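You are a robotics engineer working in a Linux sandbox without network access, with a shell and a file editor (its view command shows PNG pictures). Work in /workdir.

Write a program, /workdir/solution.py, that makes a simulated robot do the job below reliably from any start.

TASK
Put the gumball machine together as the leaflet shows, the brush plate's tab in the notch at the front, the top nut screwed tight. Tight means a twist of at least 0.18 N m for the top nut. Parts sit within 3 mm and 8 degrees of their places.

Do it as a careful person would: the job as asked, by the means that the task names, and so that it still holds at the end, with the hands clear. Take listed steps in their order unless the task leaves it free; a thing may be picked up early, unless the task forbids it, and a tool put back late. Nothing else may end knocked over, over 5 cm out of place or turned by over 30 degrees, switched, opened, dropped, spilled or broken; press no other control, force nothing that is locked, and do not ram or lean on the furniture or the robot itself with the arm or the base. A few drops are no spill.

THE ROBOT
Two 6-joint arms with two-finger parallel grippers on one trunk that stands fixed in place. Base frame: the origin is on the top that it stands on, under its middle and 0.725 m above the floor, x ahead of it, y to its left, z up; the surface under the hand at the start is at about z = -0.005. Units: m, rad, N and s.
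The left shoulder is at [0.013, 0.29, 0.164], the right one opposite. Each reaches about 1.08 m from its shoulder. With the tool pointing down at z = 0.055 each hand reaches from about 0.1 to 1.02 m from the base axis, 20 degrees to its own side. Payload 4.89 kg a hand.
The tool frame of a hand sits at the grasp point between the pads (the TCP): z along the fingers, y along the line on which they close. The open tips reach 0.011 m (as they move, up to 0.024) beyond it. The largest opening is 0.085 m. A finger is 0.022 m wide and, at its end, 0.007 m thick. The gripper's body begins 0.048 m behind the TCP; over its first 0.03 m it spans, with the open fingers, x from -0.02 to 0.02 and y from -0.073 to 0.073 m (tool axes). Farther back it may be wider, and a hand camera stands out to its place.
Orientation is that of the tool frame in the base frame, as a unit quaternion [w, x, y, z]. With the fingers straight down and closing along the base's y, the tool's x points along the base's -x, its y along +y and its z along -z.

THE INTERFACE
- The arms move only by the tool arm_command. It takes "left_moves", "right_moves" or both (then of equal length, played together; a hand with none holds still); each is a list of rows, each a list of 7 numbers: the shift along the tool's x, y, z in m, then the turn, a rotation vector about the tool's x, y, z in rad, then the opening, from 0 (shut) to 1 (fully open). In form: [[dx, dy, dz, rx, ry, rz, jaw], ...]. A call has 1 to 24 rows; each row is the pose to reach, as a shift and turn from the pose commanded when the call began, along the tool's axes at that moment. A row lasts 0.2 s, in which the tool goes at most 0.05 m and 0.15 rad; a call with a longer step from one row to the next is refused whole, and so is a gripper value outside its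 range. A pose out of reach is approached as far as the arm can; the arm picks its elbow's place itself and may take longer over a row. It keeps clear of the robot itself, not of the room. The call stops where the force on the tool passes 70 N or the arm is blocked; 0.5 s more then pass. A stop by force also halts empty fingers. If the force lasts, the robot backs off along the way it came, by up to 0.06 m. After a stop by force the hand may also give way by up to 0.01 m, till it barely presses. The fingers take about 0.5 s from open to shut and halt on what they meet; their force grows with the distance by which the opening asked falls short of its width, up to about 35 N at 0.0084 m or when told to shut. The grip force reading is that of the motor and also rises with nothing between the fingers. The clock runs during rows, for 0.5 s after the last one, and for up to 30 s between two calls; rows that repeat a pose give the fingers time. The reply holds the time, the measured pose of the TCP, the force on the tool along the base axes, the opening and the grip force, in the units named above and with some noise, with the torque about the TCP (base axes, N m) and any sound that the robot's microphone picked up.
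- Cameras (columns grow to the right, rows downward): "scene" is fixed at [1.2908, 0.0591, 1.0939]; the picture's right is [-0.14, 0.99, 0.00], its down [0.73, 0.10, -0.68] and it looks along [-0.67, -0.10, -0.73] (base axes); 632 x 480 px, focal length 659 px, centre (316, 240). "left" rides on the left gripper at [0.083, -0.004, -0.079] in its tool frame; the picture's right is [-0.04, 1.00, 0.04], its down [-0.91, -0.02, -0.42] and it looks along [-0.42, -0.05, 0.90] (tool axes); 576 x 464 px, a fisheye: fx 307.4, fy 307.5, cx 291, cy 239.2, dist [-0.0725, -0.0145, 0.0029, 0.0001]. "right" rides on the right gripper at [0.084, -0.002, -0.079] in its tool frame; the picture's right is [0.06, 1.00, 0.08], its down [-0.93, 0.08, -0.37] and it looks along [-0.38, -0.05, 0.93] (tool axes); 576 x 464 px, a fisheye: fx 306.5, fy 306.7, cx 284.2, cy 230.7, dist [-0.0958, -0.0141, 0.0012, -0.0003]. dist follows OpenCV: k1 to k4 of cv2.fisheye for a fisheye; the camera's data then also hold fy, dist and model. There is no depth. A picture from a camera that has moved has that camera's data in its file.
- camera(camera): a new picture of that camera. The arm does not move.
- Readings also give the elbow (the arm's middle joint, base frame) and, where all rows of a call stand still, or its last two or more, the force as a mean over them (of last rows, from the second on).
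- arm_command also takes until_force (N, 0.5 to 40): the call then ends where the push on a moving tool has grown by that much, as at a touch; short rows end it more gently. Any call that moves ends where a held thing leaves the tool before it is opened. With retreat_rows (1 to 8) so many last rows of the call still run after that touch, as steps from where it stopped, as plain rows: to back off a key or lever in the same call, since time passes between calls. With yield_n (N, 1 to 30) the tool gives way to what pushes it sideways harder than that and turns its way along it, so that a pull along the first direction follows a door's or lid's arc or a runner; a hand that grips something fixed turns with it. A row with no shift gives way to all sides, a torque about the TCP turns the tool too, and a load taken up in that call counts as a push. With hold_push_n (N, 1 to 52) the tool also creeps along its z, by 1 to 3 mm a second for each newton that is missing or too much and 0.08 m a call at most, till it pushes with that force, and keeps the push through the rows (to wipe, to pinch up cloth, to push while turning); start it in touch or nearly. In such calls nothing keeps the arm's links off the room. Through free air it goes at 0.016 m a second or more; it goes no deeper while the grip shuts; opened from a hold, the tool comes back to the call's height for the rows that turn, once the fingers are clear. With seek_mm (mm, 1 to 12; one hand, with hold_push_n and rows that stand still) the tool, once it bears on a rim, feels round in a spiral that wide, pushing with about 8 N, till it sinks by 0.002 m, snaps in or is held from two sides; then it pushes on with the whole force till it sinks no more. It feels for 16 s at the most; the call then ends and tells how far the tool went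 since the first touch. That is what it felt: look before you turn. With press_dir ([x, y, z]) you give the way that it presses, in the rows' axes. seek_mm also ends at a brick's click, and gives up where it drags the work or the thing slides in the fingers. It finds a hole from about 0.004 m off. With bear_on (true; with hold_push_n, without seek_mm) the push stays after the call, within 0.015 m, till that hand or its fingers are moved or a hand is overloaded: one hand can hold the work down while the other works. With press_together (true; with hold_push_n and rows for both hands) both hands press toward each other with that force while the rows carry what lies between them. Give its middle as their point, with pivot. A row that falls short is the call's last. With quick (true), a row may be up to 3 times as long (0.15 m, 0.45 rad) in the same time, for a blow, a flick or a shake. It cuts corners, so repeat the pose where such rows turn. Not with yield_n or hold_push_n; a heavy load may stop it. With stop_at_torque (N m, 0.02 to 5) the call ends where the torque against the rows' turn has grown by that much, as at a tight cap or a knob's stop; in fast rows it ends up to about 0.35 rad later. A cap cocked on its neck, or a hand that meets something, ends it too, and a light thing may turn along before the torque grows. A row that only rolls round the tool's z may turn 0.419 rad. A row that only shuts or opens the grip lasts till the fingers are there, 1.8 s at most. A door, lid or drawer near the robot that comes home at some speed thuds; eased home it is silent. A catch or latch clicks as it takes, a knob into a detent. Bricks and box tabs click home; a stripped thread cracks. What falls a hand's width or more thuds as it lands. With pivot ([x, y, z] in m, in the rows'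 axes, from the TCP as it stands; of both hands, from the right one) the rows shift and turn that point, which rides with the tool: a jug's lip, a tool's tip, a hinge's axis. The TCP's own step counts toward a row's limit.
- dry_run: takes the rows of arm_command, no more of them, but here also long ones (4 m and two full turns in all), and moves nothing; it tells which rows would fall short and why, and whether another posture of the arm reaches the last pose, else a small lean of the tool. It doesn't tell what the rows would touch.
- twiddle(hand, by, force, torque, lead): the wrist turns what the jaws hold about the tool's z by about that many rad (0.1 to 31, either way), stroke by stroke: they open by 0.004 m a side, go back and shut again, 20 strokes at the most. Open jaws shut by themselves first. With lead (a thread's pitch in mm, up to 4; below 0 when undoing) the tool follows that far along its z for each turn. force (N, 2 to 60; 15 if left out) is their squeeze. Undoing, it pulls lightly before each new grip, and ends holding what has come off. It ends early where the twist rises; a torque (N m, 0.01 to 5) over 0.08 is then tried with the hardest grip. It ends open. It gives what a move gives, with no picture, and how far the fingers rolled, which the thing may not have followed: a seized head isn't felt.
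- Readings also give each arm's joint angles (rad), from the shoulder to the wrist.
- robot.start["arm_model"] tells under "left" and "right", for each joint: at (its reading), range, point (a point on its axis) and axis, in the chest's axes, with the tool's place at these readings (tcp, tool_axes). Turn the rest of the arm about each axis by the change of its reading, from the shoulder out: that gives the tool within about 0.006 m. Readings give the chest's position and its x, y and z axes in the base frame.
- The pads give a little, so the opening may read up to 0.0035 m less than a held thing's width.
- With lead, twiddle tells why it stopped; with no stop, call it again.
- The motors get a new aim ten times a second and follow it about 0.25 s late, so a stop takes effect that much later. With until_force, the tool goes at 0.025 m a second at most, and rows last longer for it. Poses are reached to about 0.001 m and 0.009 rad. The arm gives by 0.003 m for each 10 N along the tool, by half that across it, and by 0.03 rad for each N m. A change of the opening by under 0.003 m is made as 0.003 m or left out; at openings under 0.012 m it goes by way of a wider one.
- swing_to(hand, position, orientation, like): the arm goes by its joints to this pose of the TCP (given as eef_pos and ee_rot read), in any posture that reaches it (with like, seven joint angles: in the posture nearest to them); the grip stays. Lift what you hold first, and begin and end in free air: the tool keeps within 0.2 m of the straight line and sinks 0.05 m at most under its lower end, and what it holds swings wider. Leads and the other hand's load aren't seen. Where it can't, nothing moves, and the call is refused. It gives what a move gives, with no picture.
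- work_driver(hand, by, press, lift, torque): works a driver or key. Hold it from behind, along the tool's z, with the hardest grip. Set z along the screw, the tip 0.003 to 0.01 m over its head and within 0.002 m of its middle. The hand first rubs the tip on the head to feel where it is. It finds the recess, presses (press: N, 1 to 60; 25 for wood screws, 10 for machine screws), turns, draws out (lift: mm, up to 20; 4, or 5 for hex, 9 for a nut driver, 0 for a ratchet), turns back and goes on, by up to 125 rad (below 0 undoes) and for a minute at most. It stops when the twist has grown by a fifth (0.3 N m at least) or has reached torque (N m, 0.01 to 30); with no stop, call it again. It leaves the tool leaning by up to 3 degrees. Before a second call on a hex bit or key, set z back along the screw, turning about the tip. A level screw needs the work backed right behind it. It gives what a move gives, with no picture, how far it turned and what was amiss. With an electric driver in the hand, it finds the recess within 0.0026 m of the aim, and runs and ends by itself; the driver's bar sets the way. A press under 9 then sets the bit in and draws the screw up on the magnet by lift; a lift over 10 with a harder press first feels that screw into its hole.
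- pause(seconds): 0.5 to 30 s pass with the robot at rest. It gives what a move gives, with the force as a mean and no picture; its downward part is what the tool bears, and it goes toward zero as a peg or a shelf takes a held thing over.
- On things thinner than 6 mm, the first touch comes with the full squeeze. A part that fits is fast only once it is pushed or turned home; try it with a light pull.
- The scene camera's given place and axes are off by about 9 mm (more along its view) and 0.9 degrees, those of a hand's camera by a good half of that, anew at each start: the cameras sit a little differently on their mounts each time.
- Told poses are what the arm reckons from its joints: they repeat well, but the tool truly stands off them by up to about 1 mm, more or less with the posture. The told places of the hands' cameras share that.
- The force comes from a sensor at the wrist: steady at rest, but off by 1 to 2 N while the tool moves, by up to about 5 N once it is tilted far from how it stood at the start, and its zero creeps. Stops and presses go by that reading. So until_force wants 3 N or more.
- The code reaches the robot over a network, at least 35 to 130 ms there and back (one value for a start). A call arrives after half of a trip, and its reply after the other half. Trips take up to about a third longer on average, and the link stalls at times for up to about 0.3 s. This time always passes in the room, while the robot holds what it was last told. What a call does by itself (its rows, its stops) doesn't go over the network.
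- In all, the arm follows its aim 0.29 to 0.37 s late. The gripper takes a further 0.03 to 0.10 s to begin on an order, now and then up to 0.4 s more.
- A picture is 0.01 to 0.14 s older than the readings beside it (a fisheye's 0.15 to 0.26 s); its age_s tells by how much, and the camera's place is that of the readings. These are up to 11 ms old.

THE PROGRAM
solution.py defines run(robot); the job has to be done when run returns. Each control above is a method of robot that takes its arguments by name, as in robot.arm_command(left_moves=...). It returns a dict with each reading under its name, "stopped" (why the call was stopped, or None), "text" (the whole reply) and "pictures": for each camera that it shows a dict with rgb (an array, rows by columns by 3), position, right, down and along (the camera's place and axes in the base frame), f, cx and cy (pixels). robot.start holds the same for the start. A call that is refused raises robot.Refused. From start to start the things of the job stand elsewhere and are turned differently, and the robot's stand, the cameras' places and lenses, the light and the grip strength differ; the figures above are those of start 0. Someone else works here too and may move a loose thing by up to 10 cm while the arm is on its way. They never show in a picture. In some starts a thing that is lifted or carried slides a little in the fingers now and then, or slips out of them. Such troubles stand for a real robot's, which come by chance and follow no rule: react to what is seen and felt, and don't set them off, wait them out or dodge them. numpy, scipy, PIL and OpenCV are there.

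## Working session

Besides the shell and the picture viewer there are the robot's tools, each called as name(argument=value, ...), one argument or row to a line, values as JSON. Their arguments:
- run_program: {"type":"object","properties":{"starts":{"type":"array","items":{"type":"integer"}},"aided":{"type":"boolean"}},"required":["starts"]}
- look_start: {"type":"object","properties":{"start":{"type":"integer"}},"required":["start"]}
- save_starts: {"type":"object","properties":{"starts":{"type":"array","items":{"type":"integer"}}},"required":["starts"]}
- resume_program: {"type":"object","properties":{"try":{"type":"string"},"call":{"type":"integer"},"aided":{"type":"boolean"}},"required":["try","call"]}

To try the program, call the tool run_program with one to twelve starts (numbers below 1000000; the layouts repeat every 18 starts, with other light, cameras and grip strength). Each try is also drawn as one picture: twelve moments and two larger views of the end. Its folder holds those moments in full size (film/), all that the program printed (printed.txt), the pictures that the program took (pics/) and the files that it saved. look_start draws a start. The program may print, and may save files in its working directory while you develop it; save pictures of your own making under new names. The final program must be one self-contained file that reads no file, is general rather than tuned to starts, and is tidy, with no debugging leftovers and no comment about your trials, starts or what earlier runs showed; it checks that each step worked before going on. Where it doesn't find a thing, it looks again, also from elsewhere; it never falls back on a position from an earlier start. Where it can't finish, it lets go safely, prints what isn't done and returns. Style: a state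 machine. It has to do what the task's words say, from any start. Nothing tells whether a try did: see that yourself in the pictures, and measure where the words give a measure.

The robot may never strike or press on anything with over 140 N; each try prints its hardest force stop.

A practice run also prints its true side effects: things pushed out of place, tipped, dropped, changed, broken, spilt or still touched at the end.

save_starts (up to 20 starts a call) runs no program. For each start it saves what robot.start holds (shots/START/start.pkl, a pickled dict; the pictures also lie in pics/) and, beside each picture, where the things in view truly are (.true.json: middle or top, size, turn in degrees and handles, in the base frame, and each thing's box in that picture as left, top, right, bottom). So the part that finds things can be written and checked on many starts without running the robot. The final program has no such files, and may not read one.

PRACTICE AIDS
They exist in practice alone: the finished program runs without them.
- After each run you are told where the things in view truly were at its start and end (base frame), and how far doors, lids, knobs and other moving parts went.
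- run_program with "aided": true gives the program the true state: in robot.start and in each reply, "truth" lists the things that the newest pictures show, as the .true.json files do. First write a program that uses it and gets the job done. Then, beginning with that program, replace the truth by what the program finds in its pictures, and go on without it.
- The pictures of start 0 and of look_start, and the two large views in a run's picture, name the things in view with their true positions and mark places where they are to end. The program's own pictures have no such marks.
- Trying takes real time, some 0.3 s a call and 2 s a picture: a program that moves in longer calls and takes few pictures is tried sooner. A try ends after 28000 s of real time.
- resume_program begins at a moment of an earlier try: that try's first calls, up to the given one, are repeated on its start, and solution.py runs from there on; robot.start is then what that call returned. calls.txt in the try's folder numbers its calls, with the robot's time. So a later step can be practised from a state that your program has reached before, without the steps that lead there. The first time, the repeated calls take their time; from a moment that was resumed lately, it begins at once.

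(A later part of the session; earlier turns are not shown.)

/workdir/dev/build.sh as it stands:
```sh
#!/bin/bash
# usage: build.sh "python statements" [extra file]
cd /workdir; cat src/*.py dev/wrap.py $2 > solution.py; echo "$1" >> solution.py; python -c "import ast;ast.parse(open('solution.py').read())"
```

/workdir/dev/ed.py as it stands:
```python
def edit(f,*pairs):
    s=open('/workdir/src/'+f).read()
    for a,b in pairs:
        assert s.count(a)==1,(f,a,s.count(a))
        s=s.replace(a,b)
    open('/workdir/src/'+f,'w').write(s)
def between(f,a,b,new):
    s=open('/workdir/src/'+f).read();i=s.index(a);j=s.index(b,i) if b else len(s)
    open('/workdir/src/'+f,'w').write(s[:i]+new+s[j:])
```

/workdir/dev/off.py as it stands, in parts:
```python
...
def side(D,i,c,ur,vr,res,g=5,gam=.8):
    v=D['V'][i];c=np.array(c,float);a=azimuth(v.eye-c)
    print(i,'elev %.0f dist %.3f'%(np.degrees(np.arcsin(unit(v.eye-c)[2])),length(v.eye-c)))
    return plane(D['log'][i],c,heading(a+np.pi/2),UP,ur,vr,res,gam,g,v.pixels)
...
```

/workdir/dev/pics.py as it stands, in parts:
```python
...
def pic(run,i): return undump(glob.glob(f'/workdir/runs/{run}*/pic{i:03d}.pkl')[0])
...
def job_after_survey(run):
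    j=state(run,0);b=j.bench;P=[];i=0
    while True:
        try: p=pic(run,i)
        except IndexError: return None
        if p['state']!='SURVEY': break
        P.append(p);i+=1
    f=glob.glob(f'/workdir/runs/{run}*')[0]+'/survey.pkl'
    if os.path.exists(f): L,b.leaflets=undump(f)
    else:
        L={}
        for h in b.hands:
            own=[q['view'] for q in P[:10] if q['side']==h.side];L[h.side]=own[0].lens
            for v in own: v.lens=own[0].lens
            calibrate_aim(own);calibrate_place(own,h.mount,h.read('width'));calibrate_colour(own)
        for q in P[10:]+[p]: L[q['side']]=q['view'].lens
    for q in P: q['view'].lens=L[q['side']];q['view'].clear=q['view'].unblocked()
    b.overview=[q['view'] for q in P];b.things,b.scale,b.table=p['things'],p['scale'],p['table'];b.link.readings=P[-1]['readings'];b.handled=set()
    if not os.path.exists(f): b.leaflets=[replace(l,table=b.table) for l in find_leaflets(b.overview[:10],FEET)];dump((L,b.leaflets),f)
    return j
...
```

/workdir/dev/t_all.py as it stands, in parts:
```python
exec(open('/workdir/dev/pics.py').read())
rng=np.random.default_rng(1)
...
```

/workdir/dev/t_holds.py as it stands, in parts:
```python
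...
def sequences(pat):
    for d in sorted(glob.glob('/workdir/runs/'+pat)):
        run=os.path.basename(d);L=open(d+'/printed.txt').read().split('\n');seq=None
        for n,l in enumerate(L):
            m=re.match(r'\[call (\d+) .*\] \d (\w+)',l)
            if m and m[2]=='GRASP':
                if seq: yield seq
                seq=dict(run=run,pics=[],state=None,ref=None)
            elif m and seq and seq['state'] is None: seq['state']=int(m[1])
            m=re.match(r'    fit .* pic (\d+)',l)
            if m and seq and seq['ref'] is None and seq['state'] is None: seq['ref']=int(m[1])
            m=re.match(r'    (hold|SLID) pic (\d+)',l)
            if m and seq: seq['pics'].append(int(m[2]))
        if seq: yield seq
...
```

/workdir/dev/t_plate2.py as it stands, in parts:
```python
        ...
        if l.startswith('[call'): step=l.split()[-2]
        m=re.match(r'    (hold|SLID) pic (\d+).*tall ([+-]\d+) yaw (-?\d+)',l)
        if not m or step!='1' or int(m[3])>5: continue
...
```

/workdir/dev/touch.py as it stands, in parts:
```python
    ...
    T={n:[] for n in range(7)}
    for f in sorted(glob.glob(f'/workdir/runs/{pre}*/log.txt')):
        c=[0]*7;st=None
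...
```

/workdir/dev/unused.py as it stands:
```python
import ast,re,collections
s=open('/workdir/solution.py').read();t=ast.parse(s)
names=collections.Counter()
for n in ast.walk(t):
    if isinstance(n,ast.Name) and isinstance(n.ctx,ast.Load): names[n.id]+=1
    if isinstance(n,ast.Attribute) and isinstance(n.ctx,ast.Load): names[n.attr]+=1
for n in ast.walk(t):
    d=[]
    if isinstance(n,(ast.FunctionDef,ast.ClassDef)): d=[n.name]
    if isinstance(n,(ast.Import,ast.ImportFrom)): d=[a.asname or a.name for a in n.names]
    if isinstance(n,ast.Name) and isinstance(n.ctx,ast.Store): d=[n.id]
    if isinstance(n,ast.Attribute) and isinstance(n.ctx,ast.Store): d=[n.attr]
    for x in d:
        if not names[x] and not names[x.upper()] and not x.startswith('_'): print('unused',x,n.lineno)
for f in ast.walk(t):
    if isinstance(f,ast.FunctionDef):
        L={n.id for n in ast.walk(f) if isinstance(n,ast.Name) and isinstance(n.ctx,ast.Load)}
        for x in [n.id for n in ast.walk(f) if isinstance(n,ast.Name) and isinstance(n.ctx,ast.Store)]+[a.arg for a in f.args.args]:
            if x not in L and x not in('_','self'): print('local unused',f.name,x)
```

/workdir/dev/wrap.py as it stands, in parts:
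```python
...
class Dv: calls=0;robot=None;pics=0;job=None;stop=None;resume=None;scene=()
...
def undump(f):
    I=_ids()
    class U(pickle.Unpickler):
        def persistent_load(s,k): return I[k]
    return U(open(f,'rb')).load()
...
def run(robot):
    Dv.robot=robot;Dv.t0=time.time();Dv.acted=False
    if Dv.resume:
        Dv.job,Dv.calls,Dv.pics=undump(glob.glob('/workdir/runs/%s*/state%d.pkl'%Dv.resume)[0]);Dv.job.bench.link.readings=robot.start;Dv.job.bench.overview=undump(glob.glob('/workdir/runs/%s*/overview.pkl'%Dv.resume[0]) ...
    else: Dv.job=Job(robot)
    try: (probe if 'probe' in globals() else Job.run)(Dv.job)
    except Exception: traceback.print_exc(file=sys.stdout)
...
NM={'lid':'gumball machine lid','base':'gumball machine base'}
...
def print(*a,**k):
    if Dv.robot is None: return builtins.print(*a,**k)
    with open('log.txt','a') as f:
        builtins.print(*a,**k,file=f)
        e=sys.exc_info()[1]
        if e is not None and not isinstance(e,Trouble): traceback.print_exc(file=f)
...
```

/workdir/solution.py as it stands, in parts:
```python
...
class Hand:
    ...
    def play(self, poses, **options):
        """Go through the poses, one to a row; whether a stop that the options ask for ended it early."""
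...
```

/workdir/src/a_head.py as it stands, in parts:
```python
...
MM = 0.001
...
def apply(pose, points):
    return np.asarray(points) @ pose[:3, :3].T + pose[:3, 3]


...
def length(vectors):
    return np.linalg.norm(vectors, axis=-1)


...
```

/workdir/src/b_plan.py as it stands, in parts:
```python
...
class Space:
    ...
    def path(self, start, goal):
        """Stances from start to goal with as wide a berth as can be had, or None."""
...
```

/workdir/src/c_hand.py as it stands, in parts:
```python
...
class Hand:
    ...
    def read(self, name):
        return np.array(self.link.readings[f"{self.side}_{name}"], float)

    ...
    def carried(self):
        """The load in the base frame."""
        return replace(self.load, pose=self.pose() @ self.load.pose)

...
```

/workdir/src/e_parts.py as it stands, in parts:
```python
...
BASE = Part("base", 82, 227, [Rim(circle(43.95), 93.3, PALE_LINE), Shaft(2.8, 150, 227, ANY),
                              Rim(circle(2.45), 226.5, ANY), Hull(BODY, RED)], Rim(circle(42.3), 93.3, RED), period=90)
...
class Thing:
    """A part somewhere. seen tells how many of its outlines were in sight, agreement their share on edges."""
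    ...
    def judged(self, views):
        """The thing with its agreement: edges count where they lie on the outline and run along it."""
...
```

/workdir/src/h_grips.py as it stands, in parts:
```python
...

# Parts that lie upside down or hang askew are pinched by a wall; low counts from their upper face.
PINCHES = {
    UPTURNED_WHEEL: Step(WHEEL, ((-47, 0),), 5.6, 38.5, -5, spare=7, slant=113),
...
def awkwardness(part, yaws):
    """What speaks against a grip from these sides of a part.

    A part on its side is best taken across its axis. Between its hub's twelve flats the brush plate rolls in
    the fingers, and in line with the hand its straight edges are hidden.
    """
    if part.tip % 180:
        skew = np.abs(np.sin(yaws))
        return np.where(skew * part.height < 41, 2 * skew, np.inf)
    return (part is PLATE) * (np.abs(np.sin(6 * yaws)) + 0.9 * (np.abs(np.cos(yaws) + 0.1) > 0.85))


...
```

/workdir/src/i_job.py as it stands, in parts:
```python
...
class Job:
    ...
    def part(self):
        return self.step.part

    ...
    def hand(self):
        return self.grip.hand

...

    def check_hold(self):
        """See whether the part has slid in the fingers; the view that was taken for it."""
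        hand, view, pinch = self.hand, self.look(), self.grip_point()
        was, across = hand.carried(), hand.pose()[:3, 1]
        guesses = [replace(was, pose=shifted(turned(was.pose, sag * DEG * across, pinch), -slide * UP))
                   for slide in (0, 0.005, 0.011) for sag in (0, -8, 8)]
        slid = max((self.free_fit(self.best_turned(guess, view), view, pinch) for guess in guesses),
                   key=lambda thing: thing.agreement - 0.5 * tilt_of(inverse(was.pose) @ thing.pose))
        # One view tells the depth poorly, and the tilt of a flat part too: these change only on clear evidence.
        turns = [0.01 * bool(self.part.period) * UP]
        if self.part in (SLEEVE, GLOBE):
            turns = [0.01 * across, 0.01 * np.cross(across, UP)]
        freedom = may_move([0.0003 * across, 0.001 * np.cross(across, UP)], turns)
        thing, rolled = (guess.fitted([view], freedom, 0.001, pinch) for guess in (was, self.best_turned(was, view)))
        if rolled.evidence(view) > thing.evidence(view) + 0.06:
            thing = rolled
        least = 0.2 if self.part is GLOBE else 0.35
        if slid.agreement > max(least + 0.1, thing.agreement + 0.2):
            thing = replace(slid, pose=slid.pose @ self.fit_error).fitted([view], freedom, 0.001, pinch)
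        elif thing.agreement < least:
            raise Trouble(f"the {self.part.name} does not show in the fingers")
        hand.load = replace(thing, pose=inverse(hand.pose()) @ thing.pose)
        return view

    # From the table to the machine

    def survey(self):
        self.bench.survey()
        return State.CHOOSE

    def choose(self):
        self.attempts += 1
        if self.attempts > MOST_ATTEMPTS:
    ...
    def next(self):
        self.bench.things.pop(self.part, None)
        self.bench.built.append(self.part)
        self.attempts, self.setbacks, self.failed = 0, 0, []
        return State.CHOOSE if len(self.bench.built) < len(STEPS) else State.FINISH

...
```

```bash
cd /workdir && cat > dev/t_drift.py <<'E'
import sys;A=sys.argv[1:];sys.argv=['x']
exec(open('/workdir/dev/pics.py').read())
import re,inspect,textwrap
Thing.fitted=_fit
SRC=open('/workdir/src/i_job.py').read();SRC=textwrap.dedent(SRC[SRC.index('    def check_hold'):SRC.index('    # From the table to the')])
def variant(*pairs):
    s=SRC
    for a,b in pairs: assert a in s;s=s.replace(a,b)
    d={};exec(s,globals(),d);return d['check_hold']
keep=lambda m:variant(("    least = ","    if thing.agreement < was.judged([view]).agreement + %f: thing = was.judged([view])\n    least = "%m))
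V={'now':(variant(),0),'skip':(variant(),1),'k.06':(keep(.06),1),'k.12':(keep(.12),1)}
def terr(p,t):
    T=[x for x in p['readings'].get('truth',[]) if x['name']==NM.get(t.part.name,t.part.name)]
    c=apply(t.sized,np.array([{'brush plate':16.5,'base':6.3}.get(t.part.name,0),0,t.part.height/2])*MM)
    return (np.array(T[0]['centre'])-c)[:2]*1e3 if T else None
def seqs(d):
    seq=None
    for l in open(d+'/log.txt'):
        m=re.match(r'\[call (\d+) .*\] \d (\w+)',l)
        if m:
            st=m[2]
            if st=='GRASP': seq=dict(pics=[],state=None)
            elif seq and seq['state'] is None: seq['state']=int(m[1])
        m=re.match(r'    (hold|SLID) pic (\d+)',l)
        if m and seq:
            seq['pics'].append(int(m[2]))
            if st=='LOWER':
                if len(seq['pics'])==4: yield seq
                seq=None
R={}
for d in sorted(glob.glob('/workdir/runs/06[46]*'))[int(A[0])::2]:
    run=os.path.basename(d)
    for s in seqs(d):
        j=undump(d+'/state%d.pkl'%s['state'])[0];Dv.job=j
        if len(A)>1 and not any(a in j.part.name for a in A[1:]): continue
        P=[pic(run,i) for i in s['pics']];eb=next((e for p in P[::-1] if (e:=terr(p,P[-1]['things'][BASE])) is not None),np.zeros(2));out=[]
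        for name,(f,skip) in V.items():
            j.hand.load=P[0]['held'];bad=''
            for k,p in enumerate(P):
                if skip and k==2: continue
                j.bench.link.readings=p['readings'];j.look=lambda:p['view']
                try: f(j)
                except Trouble: bad='!'
            e=terr(p,j.hand.carried());e=length(e-eb) if e is not None else np.nan
            out.append('%.1f%s'%(e,bad));R.setdefault((j.part.name,name),[]).append(e)
        print(run[-3:],j.part.name,*out,flush=True)
for k,v in sorted(R.items()): print(k,'rms %.2f'%np.sqrt(np.nanmean(np.square(v))))
E
(timeout 560 python dev/t_drift.py 0 globe nut > /tmp/a0.txt 2>&1 & timeout 560 python dev/t_drift.py 1 globe nut > /tmp/a1.txt 2>&1; wait); paste <(sort -k2,2 -s /tmp/a0.txt) <(sort -k2,2 -s /tmp/a1.txt)
```

```text
('globe', 'k.06') rms 1.30	('globe', 'k.06') rms 1.85
('globe', 'k.12') rms 1.95	('globe', 'k.12') rms 1.35
('globe', 'now') rms 1.39	('globe', 'now') rms 1.92
('globe', 'skip') rms 1.61	('globe', 'skip') rms 1.87
401 globe 0.9 0.9 0.8 0.6	402 globe 2.3 2.2 1.9 1.9
403 globe 1.0 1.0 0.8 0.8	408 globe 3.9 3.5 3.5 2.9
405 globe 0.7 0.7 0.8 0.8	410 globe 0.6 0.6 0.6 0.6
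407 globe 0.9 0.9 0.8 0.8	412 globe 0.7 0.7 0.6 0.6
409 globe 1.2 1.3 1.7 1.7	501 globe 0.9 0.8 0.7 0.8
411 globe 2.4 3.2 1.8 5.1	503 globe 0.3 0.3 0.5 0.5
500 globe 0.5 1.7 0.3 0.4	505 globe 0.2 0.2 0.3 0.8
502 globe 1.4 1.5 1.5 2.0	507 globe 0.8 1.0 1.1 1.3
504 globe 1.8 1.7 1.6 1.1	509 globe 0.5 0.5 0.9 0.9
506 globe 0.8 0.8 0.8 0.8	511 globe 3.7 3.8 3.8 1.2
510 globe 2.2 2.2 2.2 2.2	('top nut', 'k.06') rms 1.54
('top nut', 'k.06') rms 2.00	('top nut', 'k.12') rms 1.53
('top nut', 'k.12') rms 2.00	('top nut', 'now') rms 1.29
('top nut', 'now') rms 2.14	('top nut', 'skip') rms 1.21
('top nut', 'skip') rms 1.97	402 top nut 1.3 1.3 1.3 1.3
401 top nut 3.6 3.6 3.6 3.6	408 top nut 2.3 2.3 2.7 2.7
403 top nut 0.6 0.6 1.5 1.5	410 top nut 0.5 0.5 0.4 0.4
403 top nut 1.0 1.4 1.4 1.4	412 top nut 1.5 1.5 1.5 1.4
405 top nut 3.0 3.0 4.0 4.0	501 top nut 0.8 0.8 0.6! 0.6!
407 top nut 1.3 1.3 1.2 1.2	503 top nut 0.8 0.8 0.8 0.3
409 top nut 1.2 0.6 0.6 0.6	505 top nut 0.9 0.9 1.0 1.0
411 top nut 1.0 1.0 0.9 0.7	507 top nut 1.0 1.0 0.9 1.1
500 top nut 1.8 1.7 1.6 1.6	509 top nut 1.2 1.5 2.9 2.9
502 top nut 2.0 2.1 2.1 2.1	511 top nut 1.7 0.3 1.2 1.2
504 top nut 3.5 1.1 1.0 1.0	
506 top nut 2.0 2.6 0.7 0.7	
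510 top nut 2.0 2.0 1.9 1.9	
```

```bash
cd /workdir && grep -n "^class Part" -A32 src/e_parts.py; grep -n "HANGING_GASKET =\|UPTURNED_PLATE =" -B3 -A4 src/e_parts.py; grep -n "droop" src/*.py | cut -c1-170
```

```text
131:class Part:
132-    """A part's looks.
133-
134-    mark is the round feature by which it is found; column (radius, top) hides the features behind it;
135-    it looks the same every period degrees (0: it is round); opaque lists prisms that can't be seen
136-    through; details are features that show only from close by. A part that has fallen over has looks
137-    of its own: its axis then leans by tip degrees, its middle is at the height lying, and its mark
138-    tells its place only within play. One that stands on its hub may droop to any side.
139-    """
140-    name: str
141-    radius: float
142-    height: float
143-    features: list
144-    mark: object
145-    column: tuple = (0, 0)
146-    period: int = 0
147-    opaque: list = ()
148-    details: list = ()
149-    tip: float = 0.0
150-    lying: float = 0.0
151-    play: float = 0.0
152-    droop: float = 0.0
153-
154-    @property
155-    def middle_height(self):
156-        return self.lying or self.height / 2
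157-
158-    def edges(self, eye):
159-        close = length(eye - self.height * MM * UP) < 0.21
160-        edges = joined([feature.edges(eye) for feature in [*self.features, *self.details * int(close)]])
161-        (radius, top), sight = np.array(self.column) * MM, eye - edges.points
162-        nearest = -np.sum(edges.points[:, :2] * sight[:, :2], -1) / (length(sight[:, :2]) ** 2 + 1e-12)
163-        share = np.minimum(nearest, (top - edges.points[:, 2]) / np.maximum(sight[:, 2], 1e-6))
219-                    Rim(circle(11.3), 12.6, NOT_GREEN), tip=180, lying=11.8)
220-UPTURNED_WHEEL = Part("candy wheel", 41.3, 27.2, [*wheel_face(0), Rim(circle(-3.3), 0, BRIGHT)],
221-                      Rim(circle(40.5), 25, WHITE), period=120, tip=180, lying=14.5, droop=24)
222:UPTURNED_PLATE = Part("brush plate", 45.3, 16.9,
223-                      [Rim(circle(-8.25), 0, BRIGHT), Rim(arc(12, 115, 245), 0, ANY), *plate_face(0.5)],
224-                      Rim(circle(40), 7, NOT_GREEN), period=360, tip=158, lying=12.7, play=6)
225-UPTURNED_LID = Part("lid", 52.7, 31, [Rim(circle(52.7), 6, RED)], Rim(circle(52.7), 25, RED), tip=180)
226:HANGING_GASKET = replace(GASKET, droop=90)
227-FALLEN = {WHEEL: [UPTURNED_WHEEL], PLATE: [UPTURNED_PLATE], SLEEVE: [LYING_SLEEVE], GASKET: [HANGING_GASKET],
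228-          GLOBE: [LYING_GLOBE], LID: [UPTURNED_LID], NUT: [LYING_NUT, UPTURNED_NUT]}
229-
230-
src/e_parts.py:138:    tells its place only within play. One that stands on its hub may droop to any side.
src/e_parts.py:152:    droop: float = 0.0
src/e_parts.py:221:                      Rim(circle(40.5), 25, WHITE), period=120, tip=180, lying=14.5, droop=24)
src/e_parts.py:226:HANGING_GASKET = replace(GASKET, droop=90)
src/e_parts.py:239:    rocks = part is LYING_GLOBE or part.droop > 0
src/f_find.py:79:    if part.droop:
src/f_find.py:80:        droops = part.droop * DEG * np.append(heading(all_round(16)), [0 * UP], 0)
src/f_find.py:81:        best = likeliest([replace(thing, pose=turned(thing.pose, droop, thing.position))
src/f_find.py:82:                          for thing in things[::5] for droop in droops], views, 0.006)
src/f_find.py:95:    best, least, count = None, 0.45 if part is LYING_GLOBE else 0.5, 4 if part is LYING_GLOBE or part.droop else 10
```

```bash
cd /workdir && cat > /tmp/e.py <<'E'
exec(open('/workdir/dev/ed.py').read())
edit('e_parts.py',("    tells its place only within play. One that stands on its hub may droop to any side.\n","    tells its place only within play. One that stands on its hub, or hangs on something, may droop to\n    any side by so many degrees.\n"))
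edit('h_grips.py',("# Parts that lie upside down or hang askew are pinched by a wall; low counts from their upper face.\n","# Parts that lie upside down or hang askew are pinched by a wall; low counts from their upper face, and\n# with aside below zero the wall is that at their back.\n"))
E
python /tmp/e.py; cat src/*.py > solution.py; python dev/unused.py; awk 'length>120' solution.py; python -c "import solution"; wc -l solution.py; grep -n "#" solution.py | grep -iE "start|trial|run |seen|earlier|debug|todo" | cut -c1-160; grep -n "open(\|pickle\|truth\|imwrite" solution.py; rm -rf bak/src_073; cp -r src bak/src_073; cp solution.py bak/solution_073.py; df -h /workdir | tail -1
```

```text
local unused edges eye
2468 solution.py
816:# Sizes here are in mm, for a machine of scale 1; the true scale is found at each start. A part's
1390:WORK_RADIUS, TALLEST = 0.53, 0.28       # farther from the base, things so tall may stand unseen
1935:    SCREW = auto()      # start the nut on its thread
/dev/vda        252G   18G   64G  22% /
```

run_program(
  starts=[612,613,614,615,616,617,618,619,620,621,622,623],
)

```text
start 612: the program ran to its end; ended at 1142 s after 571 calls; force stops 0; side effects: none; picture: runs/073_start612/film.png
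truly, at the start (base frame, m): candy wheel middle [0.52, -0.192, 0.009], turned 179.0 degrees; brush plate middle [0.373, 0.004, 0.003], turned 74.0 degrees; rod sleeve middle [0.24, -0.238, 0.036], turned -81.0 degrees; gasket middle [0.639, -0.306, -0.001], turned -49.0 degrees; globe middle [0.166, 0.175, 0.053], turned -151.0 degrees; gumball machine lid middle [0.489, -0.347, 0.011], turned -23.0 degrees; top nut middle [0.21, -0.124, 0.007], turned 105.0 degrees; leaflet middle [0.356, -0.508, 0.123], turned 146.0 degrees; gumball machine base middle [0.324, -0.137, 0.111], turned -175.0 degrees
truly, at the end (base frame, m): candy wheel middle [0.326, -0.144, 0.081], turned -177.0 degrees; brush plate middle [0.325, -0.127, 0.087], turned -176.0 degrees; rod sleeve middle [0.326, -0.143, 0.136], turned -73.0 degrees; gasket middle [0.325, -0.143, 0.071], turned -18.0 degrees; globe middle [0.326, -0.144, 0.133], turned 157.0 degrees; gumball machine lid middle [0.326, -0.143, 0.201], turned 7.0 degrees; top nut middle [0.326, -0.143, 0.228], turned -171.0 degrees
GRASP: the globe slipped out of the fingers
RECOVER: stopped in row 1 (right hand): the held thing left the tool; the commanded pose is now the measured one
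LOWER: the globe does not go down to its seat
the gumball machine is put together

start 613: the program ran to its end; ended at 1187 s after 508 calls; force stops 0; side effects: none; picture: runs/073_start613/film.png
truly, at the start (base frame, m): candy wheel middle [0.226, -0.279, 0.009], turned 146.0 degrees; brush plate middle [0.273, -0.051, 0.004], turned 157.0 degrees; rod sleeve middle [0.496, -0.221, 0.037], turned 144.0 degrees; gasket middle [0.762, -0.349, -0.001], turned 98.0 degrees; globe middle [0.175, 0.133, 0.056], turned 65.0 degrees; gumball machine lid middle [0.462, -0.427, 0.011], turned 150.0 degrees; top nut middle [0.147, -0.052, 0.007], turned 162.0 degrees; leaflet middle [0.338, -0.6, 0.118], turned 130.0 degrees; gumball machine base middle [0.345, -0.166, 0.116], turned 121.0 degrees
truly, at the end (base frame, m): candy wheel middle [0.339, -0.17, 0.085], turned -3.0 degrees; brush plate middle [0.354, -0.161, 0.091], turned 118.0 degrees; rod sleeve middle [0.339, -0.169, 0.143], turned 158.0 degrees; gasket middle [0.339, -0.169, 0.074], turned 107.0 degrees; globe middle [0.339, -0.169, 0.139], turned 18.0 degrees; gumball machine lid middle [0.339, -0.169, 0.21], turned 180.0 degrees; top nut middle [0.338, -0.169, 0.239], turned -55.0 degrees; leaflet middle [0.338, -0.6, 0.118], turned 130.0 degrees; gumball machine base middle [0.344, -0.166, 0.116], turned 118.0 degrees
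INSPECT: the candy wheel does not show in its place
GRASP: the candy wheel slipped out of the fingers
the gumball machine is put together

start 614: the program ran to its end; ended at 938 s after 388 calls; force stops 0; side effects: none; picture: runs/073_start614/film.png
truly, at the start (base frame, m): candy wheel middle [0.556, -0.26, 0.014], turned 133.0 degrees; brush plate middle [0.311, -0.02, 0.008], turned -138.0 degrees; rod sleeve middle [0.516, -0.037, 0.043], turned -104.0 degrees; gasket middle [0.782, -0.4, 0.003], turned 8.0 degrees; globe middle [0.165, 0.069, 0.062], turned -151.0 degrees; gumball machine lid middle [0.503, -0.401, 0.016], turned 33.0 degrees; top nut middle [0.267, -0.283, 0.012], turned -42.0 degrees; leaflet middle [0.361, -0.572, 0.131], turned 146.0 degrees; gumball machine base middle [0.381, -0.187, 0.124], turned 163.0 degrees
truly, at the end (base frame, m): candy wheel middle [0.379, -0.193, 0.092], turned 162.0 degrees; brush plate middle [0.383, -0.178, 0.098], turned 162.0 degrees; rod sleeve middle [0.38, -0.194, 0.152], turned -119.0 degrees; gasket middle [0.38, -0.193, 0.081], turned 22.0 degrees; globe middle [0.379, -0.194, 0.148], turned 164.0 degrees; gumball machine lid middle [0.38, -0.194, 0.221], turned 64.0 degrees; top nut middle [0.379, -0.193, 0.251], turned -25.0 degrees; leaflet middle [-0.391, 0.045, 0.131], turned 139.0 degrees; thumb nut middle [-0.123, 0.045, 0.013], turned 24.0 degrees
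the gumball machine is put together

start 615: the program ran to its end; ended at 912 s after 381 calls; force stops 0; side effects: none; picture: runs/073_start615/film.png
truly, at the start (base frame, m): candy wheel middle [0.448, -0.024, 0.009], turned 105.0 degrees; brush plate middle [0.268, -0.093, 0.004], turned 116.0 degrees; rod sleeve middle [0.361, -0.319, 0.036], turned 82.0 degrees; gasket middle [0.667, -0.366, -0.001], turned -10.0 degrees; globe middle [0.151, 0.087, 0.054], turned 31.0 degrees; gumball machine lid middle [0.563, -0.269, 0.011], turned 130.0 degrees; top nut middle [0.141, -0.203, 0.007], turned -49.0 degrees; leaflet middle [0.329, -0.608, 0.121], turned 141.0 degrees; gumball machine base middle [0.366, -0.188, 0.112], turned 162.0 degrees
truly, at the end (base frame, m): candy wheel middle [0.364, -0.195, 0.082], turned 43.0 degrees; brush plate middle [0.369, -0.18, 0.088], turned 162.0 degrees; rod sleeve middle [0.364, -0.195, 0.138], turned 110.0 degrees; gasket middle [0.365, -0.195, 0.072], turned 14.0 degrees; globe middle [0.365, -0.195, 0.135], turned -22.0 degrees; gumball machine lid middle [0.365, -0.194, 0.203], turned 144.0 degrees; top nut middle [0.365, -0.194, 0.232], turned -116.0 degrees
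APPROACH: no free way for the left arm
the gumball machine is put together

start 616: the program ran to its end; ended at 976 s after 415 calls; force stops 0; side effects: none; picture: runs/073_start616/film.png
truly, at the start (base frame, m): candy wheel middle [0.716, -0.394, 0.008], turned -66.0 degrees; brush plate middle [0.785, -0.167, 0.003], turned -48.0 degrees; rod sleeve middle [0.495, -0.259, 0.036], turned -133.0 degrees; gasket middle [0.699, -0.649, -0.002], turned 154.0 degrees; globe middle [0.542, 0.045, 0.054], turned -3.0 degrees; gumball machine lid middle [0.555, -0.48, 0.01], turned -31.0 degrees; top nut middle [0.689, -0.059, 0.006], turned 88.0 degrees; gumball machine base middle [0.63, -0.251, 0.113], turned 41.0 degrees; thumb nut middle [0.503, 0.286, 0.007], turned -40.0 degrees; scrap tray middle [0.707, 0.275, 0.007], turned 116.0 degrees; thumb nut middle [0.529, 0.345, 0.007], turned -26.0 degrees
truly, at the end (base frame, m): candy wheel middle [0.627, -0.246, 0.083], turned -80.0 degrees; brush plate middle [0.638, -0.258, 0.089], turned 42.0 degrees; rod sleeve middle [0.627, -0.246, 0.14], turned -147.0 degrees; gasket middle [0.627, -0.247, 0.072], turned -175.0 degrees; globe middle [0.627, -0.247, 0.136], turned -35.0 degrees; gumball machine lid middle [0.627, -0.246, 0.206], turned 30.0 degrees; top nut middle [0.626, -0.246, 0.235], turned -19.0 degrees; leaflet middle [0.271, -0.487, 0.124], turned 79.0 degrees; gumball machine base middle [0.63, -0.251, 0.113], turned 41.0 degrees
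the gumball machine is put together

start 617: the program ran to its end; ended at 803 s after 350 calls; force stops 0; side effects: none; picture: runs/073_start617/film.png
truly, at the start (base frame, m): candy wheel middle [0.668, -0.478, 0.012], turned 141.0 degrees; brush plate middle [0.293, -0.071, 0.007], turned 40.0 degrees; rod sleeve middle [0.536, 0.017, 0.038], turned 91.0 degrees; gasket middle [0.685, -0.123, 0.002], turned -39.0 degrees; globe middle [0.151, 0.11, 0.056], turned 91.0 degrees; gumball machine lid middle [0.537, -0.339, 0.014], turned 11.0 degrees; top nut middle [0.251, -0.171, 0.01], turned 138.0 degrees; leaflet middle [0.376, -0.553, 0.137], turned 146.0 degrees; gumball machine base middle [0.393, -0.158, 0.111], turned 164.0 degrees
truly, at the end (base frame, m): candy wheel middle [0.392, -0.164, 0.082], turned 163.0 degrees; brush plate middle [0.396, -0.149, 0.088], turned 164.0 degrees; rod sleeve middle [0.392, -0.164, 0.136], turned 75.0 degrees; gasket middle [0.393, -0.163, 0.072], turned -39.0 degrees; globe middle [0.392, -0.164, 0.133], turned 47.0 degrees; gumball machine lid middle [0.391, -0.164, 0.198], turned 35.0 degrees; top nut middle [0.392, -0.164, 0.225], turned 16.0 degrees; gumball machine base middle [0.393, -0.158, 0.111], turned 164.0 degrees; leaflet middle [-0.395, 0.054, 0.137], turned 140.0 degrees; thumb nut middle [-0.213, 0.161, 0.012], turned 86.0 degrees; thumb nut middle [-0.16, 0.113, 0.012], turned 31.0 degrees; thumb nut middle [-0.117, 0.075, 0.012], turned 68.0 degrees; clamp plate middle [-0.297, 0.218, 0.006], turned 140.0 degrees
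the gumball machine is put together

start 618: the program ran to its end; ended at 980 s after 426 calls; force stops 0; side effects: none; picture: runs/073_start618/film.png
truly, at the start (base frame, m): candy wheel middle [0.766, -0.24, 0.008], turned 168.0 degrees; brush plate middle [0.643, 0.028, 0.003], turned -16.0 degrees; rod sleeve middle [0.777, -0.092, 0.034], turned 170.0 degrees; gasket middle [0.573, -0.559, -0.002], turned 88.0 degrees; globe middle [0.666, 0.158, 0.052], turned -12.0 degrees; gumball machine lid middle [0.606, -0.377, 0.01], turned 14.0 degrees; top nut middle [0.443, -0.095, 0.006], turned 174.0 degrees; gumball machine base middle [0.623, -0.177, 0.108], turned 103.0 degrees; leaflet middle [0.291, -0.401, 0.123], turned 91.0 degrees; thumb nut middle [0.512, 0.372, 0.008], turned -56.0 degrees
truly, at the end (base frame, m): candy wheel middle [0.619, -0.178, 0.078], turned -136.0 degrees; brush plate middle [0.634, -0.175, 0.085], turned 104.0 degrees; rod sleeve middle [0.618, -0.178, 0.133], turned 172.0 degrees; gasket middle [0.619, -0.177, 0.069], turned 109.0 degrees; globe middle [0.619, -0.178, 0.13], turned -50.0 degrees; gumball machine lid middle [0.619, -0.178, 0.196], turned 51.0 degrees; top nut middle [0.618, -0.178, 0.223], turned -146.0 degrees; leaflet middle [0.291, -0.401, 0.123], turned 91.0 degrees
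CARRY: the brush plate slipped out of the fingers
GRASP: the top nut has slid in the fingers
the gumball machine is put together

start 619: the program ran to its end; ended at 905 s after 403 calls; force stops 0; side effects: none; picture: runs/073_start619/film.png
truly, at the start (base frame, m): candy wheel middle [0.471, 0.114, 0.008], turned -160.0 degrees; brush plate middle [0.107, 0.06, 0.003], turned -89.0 degrees; rod sleeve middle [0.38, -0.009, 0.034], turned -150.0 degrees; gasket middle [-0.02, -0.168, -0.002], turned -37.0 degrees; globe middle [0.569, 0.221, 0.051], turned -57.0 degrees; gumball machine lid middle [0.207, 0.298, 0.01], turned 108.0 degrees; top nut middle [0.388, 0.221, 0.006], turned -72.0 degrees; thumb nut middle [0.528, 0.587, 0.008], turned -75.0 degrees; thumb nut middle [0.573, 0.626, 0.008], turned -80.0 degrees; scrap tray middle [0.639, 0.536, 0.007], turned 38.0 degrees; thumb nut middle [0.631, 0.674, 0.008], turned -95.0 degrees; leaflet middle [0.547, 0.857, 0.123], turned 45.0 degrees; clamp plate middle [0.703, 0.758, 0.002], turned 104.0 degrees
truly, at the end (base frame, m): candy wheel middle [0.268, 0.092, 0.078], turned -138.0 degrees; brush plate middle [0.283, 0.095, 0.084], turned 102.0 degrees; rod sleeve middle [0.269, 0.092, 0.132], turned -133.0 degrees; gasket middle [0.269, 0.092, 0.068], turned -45.0 degrees; globe middle [0.268, 0.092, 0.128], turned -51.0 degrees; gumball machine lid middle [0.268, 0.092, 0.194], turned 92.0 degrees; top nut middle [0.269, 0.092, 0.221], turned 178.0 degrees
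the gumball machine is put together

start 620: the program ran to its end; ended at 1252 s after 597 calls; force stops 0; side effects: none; picture: runs/073_start620/film.png
truly, at the start (base frame, m): candy wheel middle [0.16, 0.651, 0.004], turned -121.0 degrees; brush plate middle [0.198, 0.315, -0.001], turned -176.0 degrees; rod sleeve middle [0.257, 0.852, 0.031], turned -130.0 degrees; gasket middle [0.159, 0.846, -0.006], turned -106.0 degrees; globe middle [0.158, 0.148, 0.049], turned -172.0 degrees; gumball machine lid middle [0.34, 0.686, 0.006], turned 154.0 degrees; top nut middle [0.342, 0.241, 0.002], turned 68.0 degrees; thumb nut middle [0.404, -0.049, 0.004], turned 157.0 degrees; thumb nut middle [0.415, -0.099, 0.004], turned -180.0 degrees; scrap tray middle [0.241, -0.058, 0.004], turned -83.0 degrees; thumb nut middle [0.406, -0.164, 0.004], turned 179.0 degrees; leaflet middle [0.593, -0.246, 0.122], turned -91.0 degrees; leaflet middle [0.568, 0.791, 0.122], turned -104.0 degrees
truly, at the end (base frame, m): candy wheel middle [0.267, 0.482, 0.077], turned -110.0 degrees; brush plate middle [0.253, 0.489, 0.083], turned -113.0 degrees; rod sleeve middle [0.267, 0.483, 0.133], turned 169.0 degrees; gasket middle [0.267, 0.482, 0.067], turned -104.0 degrees; globe middle [0.267, 0.483, 0.129], turned -84.0 degrees; gumball machine lid middle [0.267, 0.483, 0.198], turned 155.0 degrees; top nut middle [0.35, 0.235, 0.002], turned 66.0 degrees; scrap tray middle [0.241, -0.058, 0.004], turned -83.0 degrees
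CHOOSE: no hand can take the top nut to the machine
SEEK: not found: base
CHOOSE: no hand can take the top nut to the machine
CHOOSE: no hand can take the top nut to the machine
SCREW: the top nut did not catch its thread
SCREW: the top nut did not catch its thread
SEEK: not found: top nut
not fitted: top nut

start 621: the program ran to its end; ended at 944 s after 419 calls; force stops 0; side effects: none; picture: runs/073_start621/film.png
truly, at the start (base frame, m): candy wheel middle [0.321, -0.019, 0.006], turned -38.0 degrees; brush plate middle [0.539, -0.08, 0.0], turned 128.0 degrees; rod sleeve middle [0.531, -0.503, 0.035], turned 107.0 degrees; gasket middle [0.701, -0.483, -0.005], turned 106.0 degrees; globe middle [0.203, 0.046, 0.054], turned 154.0 degrees; gumball machine lid middle [0.552, -0.335, 0.008], turned -60.0 degrees; top nut middle [0.26, -0.27, 0.004], turned 37.0 degrees; leaflet middle [0.394, -0.552, 0.118], turned 133.0 degrees; gumball machine base middle [0.408, -0.214, 0.115], turned 140.0 degrees
truly, at the end (base frame, m): candy wheel middle [0.403, -0.22, 0.083], turned -100.0 degrees; brush plate middle [0.415, -0.207, 0.089], turned 138.0 degrees; rod sleeve middle [0.403, -0.219, 0.142], turned 143.0 degrees; gasket middle [0.404, -0.22, 0.072], turned 136.0 degrees; globe middle [0.402, -0.22, 0.139], turned 109.0 degrees; gumball machine lid middle [0.403, -0.22, 0.211], turned -44.0 degrees; top nut middle [0.403, -0.22, 0.241], turned -59.0 degrees; scrap tray middle [0.071, 0.189, 0.004], turned 122.0 degrees
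LOWER: the candy wheel does not go down to its seat
the gumball machine is put together

start 622: the program ran to its end; ended at 1046 s after 415 calls; force stops 0; side effects: none; picture: runs/073_start622/film.png
truly, at the start (base frame, m): candy wheel middle [0.824, -0.325, 0.015], turned -128.0 degrees; brush plate middle [0.696, 0.003, 0.009], turned -176.0 degrees; rod sleeve middle [0.416, -0.477, 0.045], turned -154.0 degrees; gasket middle [0.637, -0.533, 0.004], turned -130.0 degrees; globe middle [0.738, 0.166, 0.065], turned 2.0 degrees; gumball machine lid middle [0.581, -0.351, 0.017], turned -46.0 degrees; top nut middle [0.466, 0.051, 0.013], turned -118.0 degrees; gumball machine base middle [0.623, -0.164, 0.129], turned 32.0 degrees; leaflet middle [0.274, -0.419, 0.135], turned 86.0 degrees; thumb nut middle [0.503, 0.376, 0.013], turned -7.0 degrees; scrap tray middle [0.66, 0.365, 0.012], turned 94.0 degrees
truly, at the end (base frame, m): candy wheel middle [0.619, -0.158, 0.096], turned 32.0 degrees; brush plate middle [0.629, -0.173, 0.103], turned 33.0 degrees; rod sleeve middle [0.62, -0.158, 0.158], turned -115.0 degrees; gasket middle [0.618, -0.158, 0.084], turned -84.0 degrees; globe middle [0.62, -0.159, 0.154], turned -21.0 degrees; gumball machine lid middle [0.62, -0.159, 0.23], turned -24.0 degrees; top nut middle [0.62, -0.158, 0.261], turned 109.0 degrees; leaflet middle [0.274, -0.419, 0.135], turned 86.0 degrees; gumball machine base middle [0.623, -0.164, 0.129], turned 32.0 degrees
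the candy wheel is not where it was
GRASP: the brush plate slipped out of the fingers
the gumball machine is put together

start 623: the program ran to its end; ended at 1151 s after 493 calls; force stops 0; side effects: none; picture: runs/073_start623/film.png
truly, at the start (base frame, m): candy wheel middle [0.785, -0.389, 0.013], turned 82.0 degrees; brush plate middle [0.716, -0.132, 0.007], turned 140.0 degrees; rod sleeve middle [0.678, -0.449, 0.041], turned -48.0 degrees; gasket middle [0.583, -0.579, 0.002], turned -88.0 degrees; globe middle [0.623, 0.093, 0.06], turned 6.0 degrees; gumball machine lid middle [0.539, -0.447, 0.015], turned 3.0 degrees; top nut middle [0.619, -0.14, 0.011], turned 78.0 degrees; gumball machine base middle [0.598, -0.25, 0.121], turned 89.0 degrees; thumb nut middle [0.502, 0.285, 0.012], turned 11.0 degrees; scrap tray middle [0.679, 0.296, 0.011], turned 81.0 degrees; thumb nut middle [0.493, 0.355, 0.012], turned 18.0 degrees; leaflet middle [0.288, -0.438, 0.133], turned 94.0 degrees; thumb nut middle [0.512, 0.404, 0.012], turned -36.0 degrees
truly, at the end (base frame, m): candy wheel middle [0.592, -0.249, 0.089], turned -31.0 degrees; brush plate middle [0.609, -0.249, 0.096], turned 89.0 degrees; rod sleeve middle [0.592, -0.249, 0.149], turned -69.0 degrees; gasket middle [0.593, -0.249, 0.079], turned -58.0 degrees; globe middle [0.591, -0.249, 0.145], turned -32.0 degrees; gumball machine lid middle [0.592, -0.249, 0.217], turned 30.0 degrees; top nut middle [0.592, -0.249, 0.247], turned -91.0 degrees; leaflet middle [0.288, -0.438, 0.133], turned 94.0 degrees; gumball machine base middle [0.598, -0.25, 0.121], turned 89.0 degrees
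CARRY: the candy wheel slipped out of the fingers
CARRY: the candy wheel slipped out of the fingers
the gumball machine is put together
```

View /workdir/runs/073_start620/film.png

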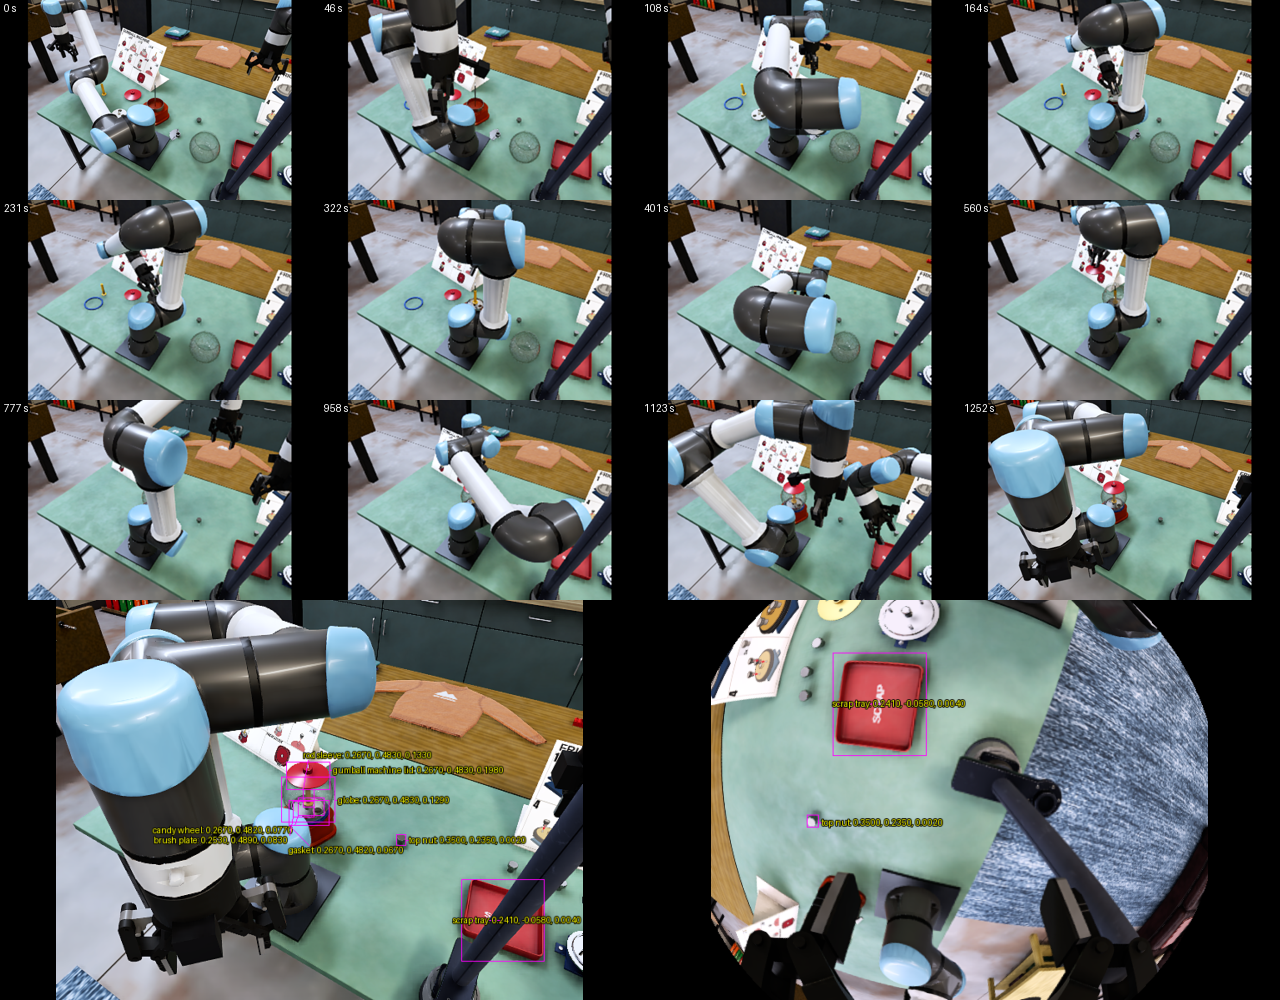

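```bash
cd /workdir && dev/build.sh "" && grep -l "mast\|robot itself\|own body" runs/0[3-7]*/replies.txt | head; grep -h "fall short\|fell short\|short of" runs/0[3-7]*/replies.txt | cut -c1-200 | sort | uniq -c | sort -rn | head -8
```

```text
(no output)
```

run_program(
  starts=[620],
  aided=true,
)

```text
start 620: the program ran to its end; ended at 938 s after 491 calls; force stops 0; side effects: none; picture: runs/074_start620/film.png
truly, at the start (base frame, m): candy wheel middle [0.16, 0.651, 0.004], turned -121.0 degrees; brush plate middle [0.198, 0.315, -0.001], turned -176.0 degrees; rod sleeve middle [0.257, 0.852, 0.031], turned -130.0 degrees; gasket middle [0.159, 0.846, -0.006], turned -106.0 degrees; globe middle [0.158, 0.148, 0.049], turned -172.0 degrees; gumball machine lid middle [0.34, 0.686, 0.006], turned 154.0 degrees; top nut middle [0.342, 0.241, 0.002], turned 68.0 degrees; thumb nut middle [0.404, -0.049, 0.004], turned 157.0 degrees; thumb nut middle [0.415, -0.099, 0.004], turned -180.0 degrees; scrap tray middle [0.241, -0.058, 0.004], turned -83.0 degrees; thumb nut middle [0.406, -0.164, 0.004], turned 179.0 degrees; leaflet middle [0.593, -0.246, 0.122], turned -91.0 degrees; leaflet middle [0.568, 0.791, 0.122], turned -104.0 degrees
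truly, at the end (base frame, m): candy wheel middle [0.264, 0.474, 0.077], turned -111.0 degrees; brush plate middle [0.25, 0.481, 0.083], turned -113.0 degrees; rod sleeve middle [0.264, 0.473, 0.133], turned 163.0 degrees; gasket middle [0.265, 0.475, 0.067], turned -106.0 degrees; globe middle [0.265, 0.472, 0.129], turned -81.0 degrees; gumball machine lid middle [0.265, 0.473, 0.198], turned 159.0 degrees; top nut middle [0.342, 0.241, 0.002], turned 68.0 degrees
```

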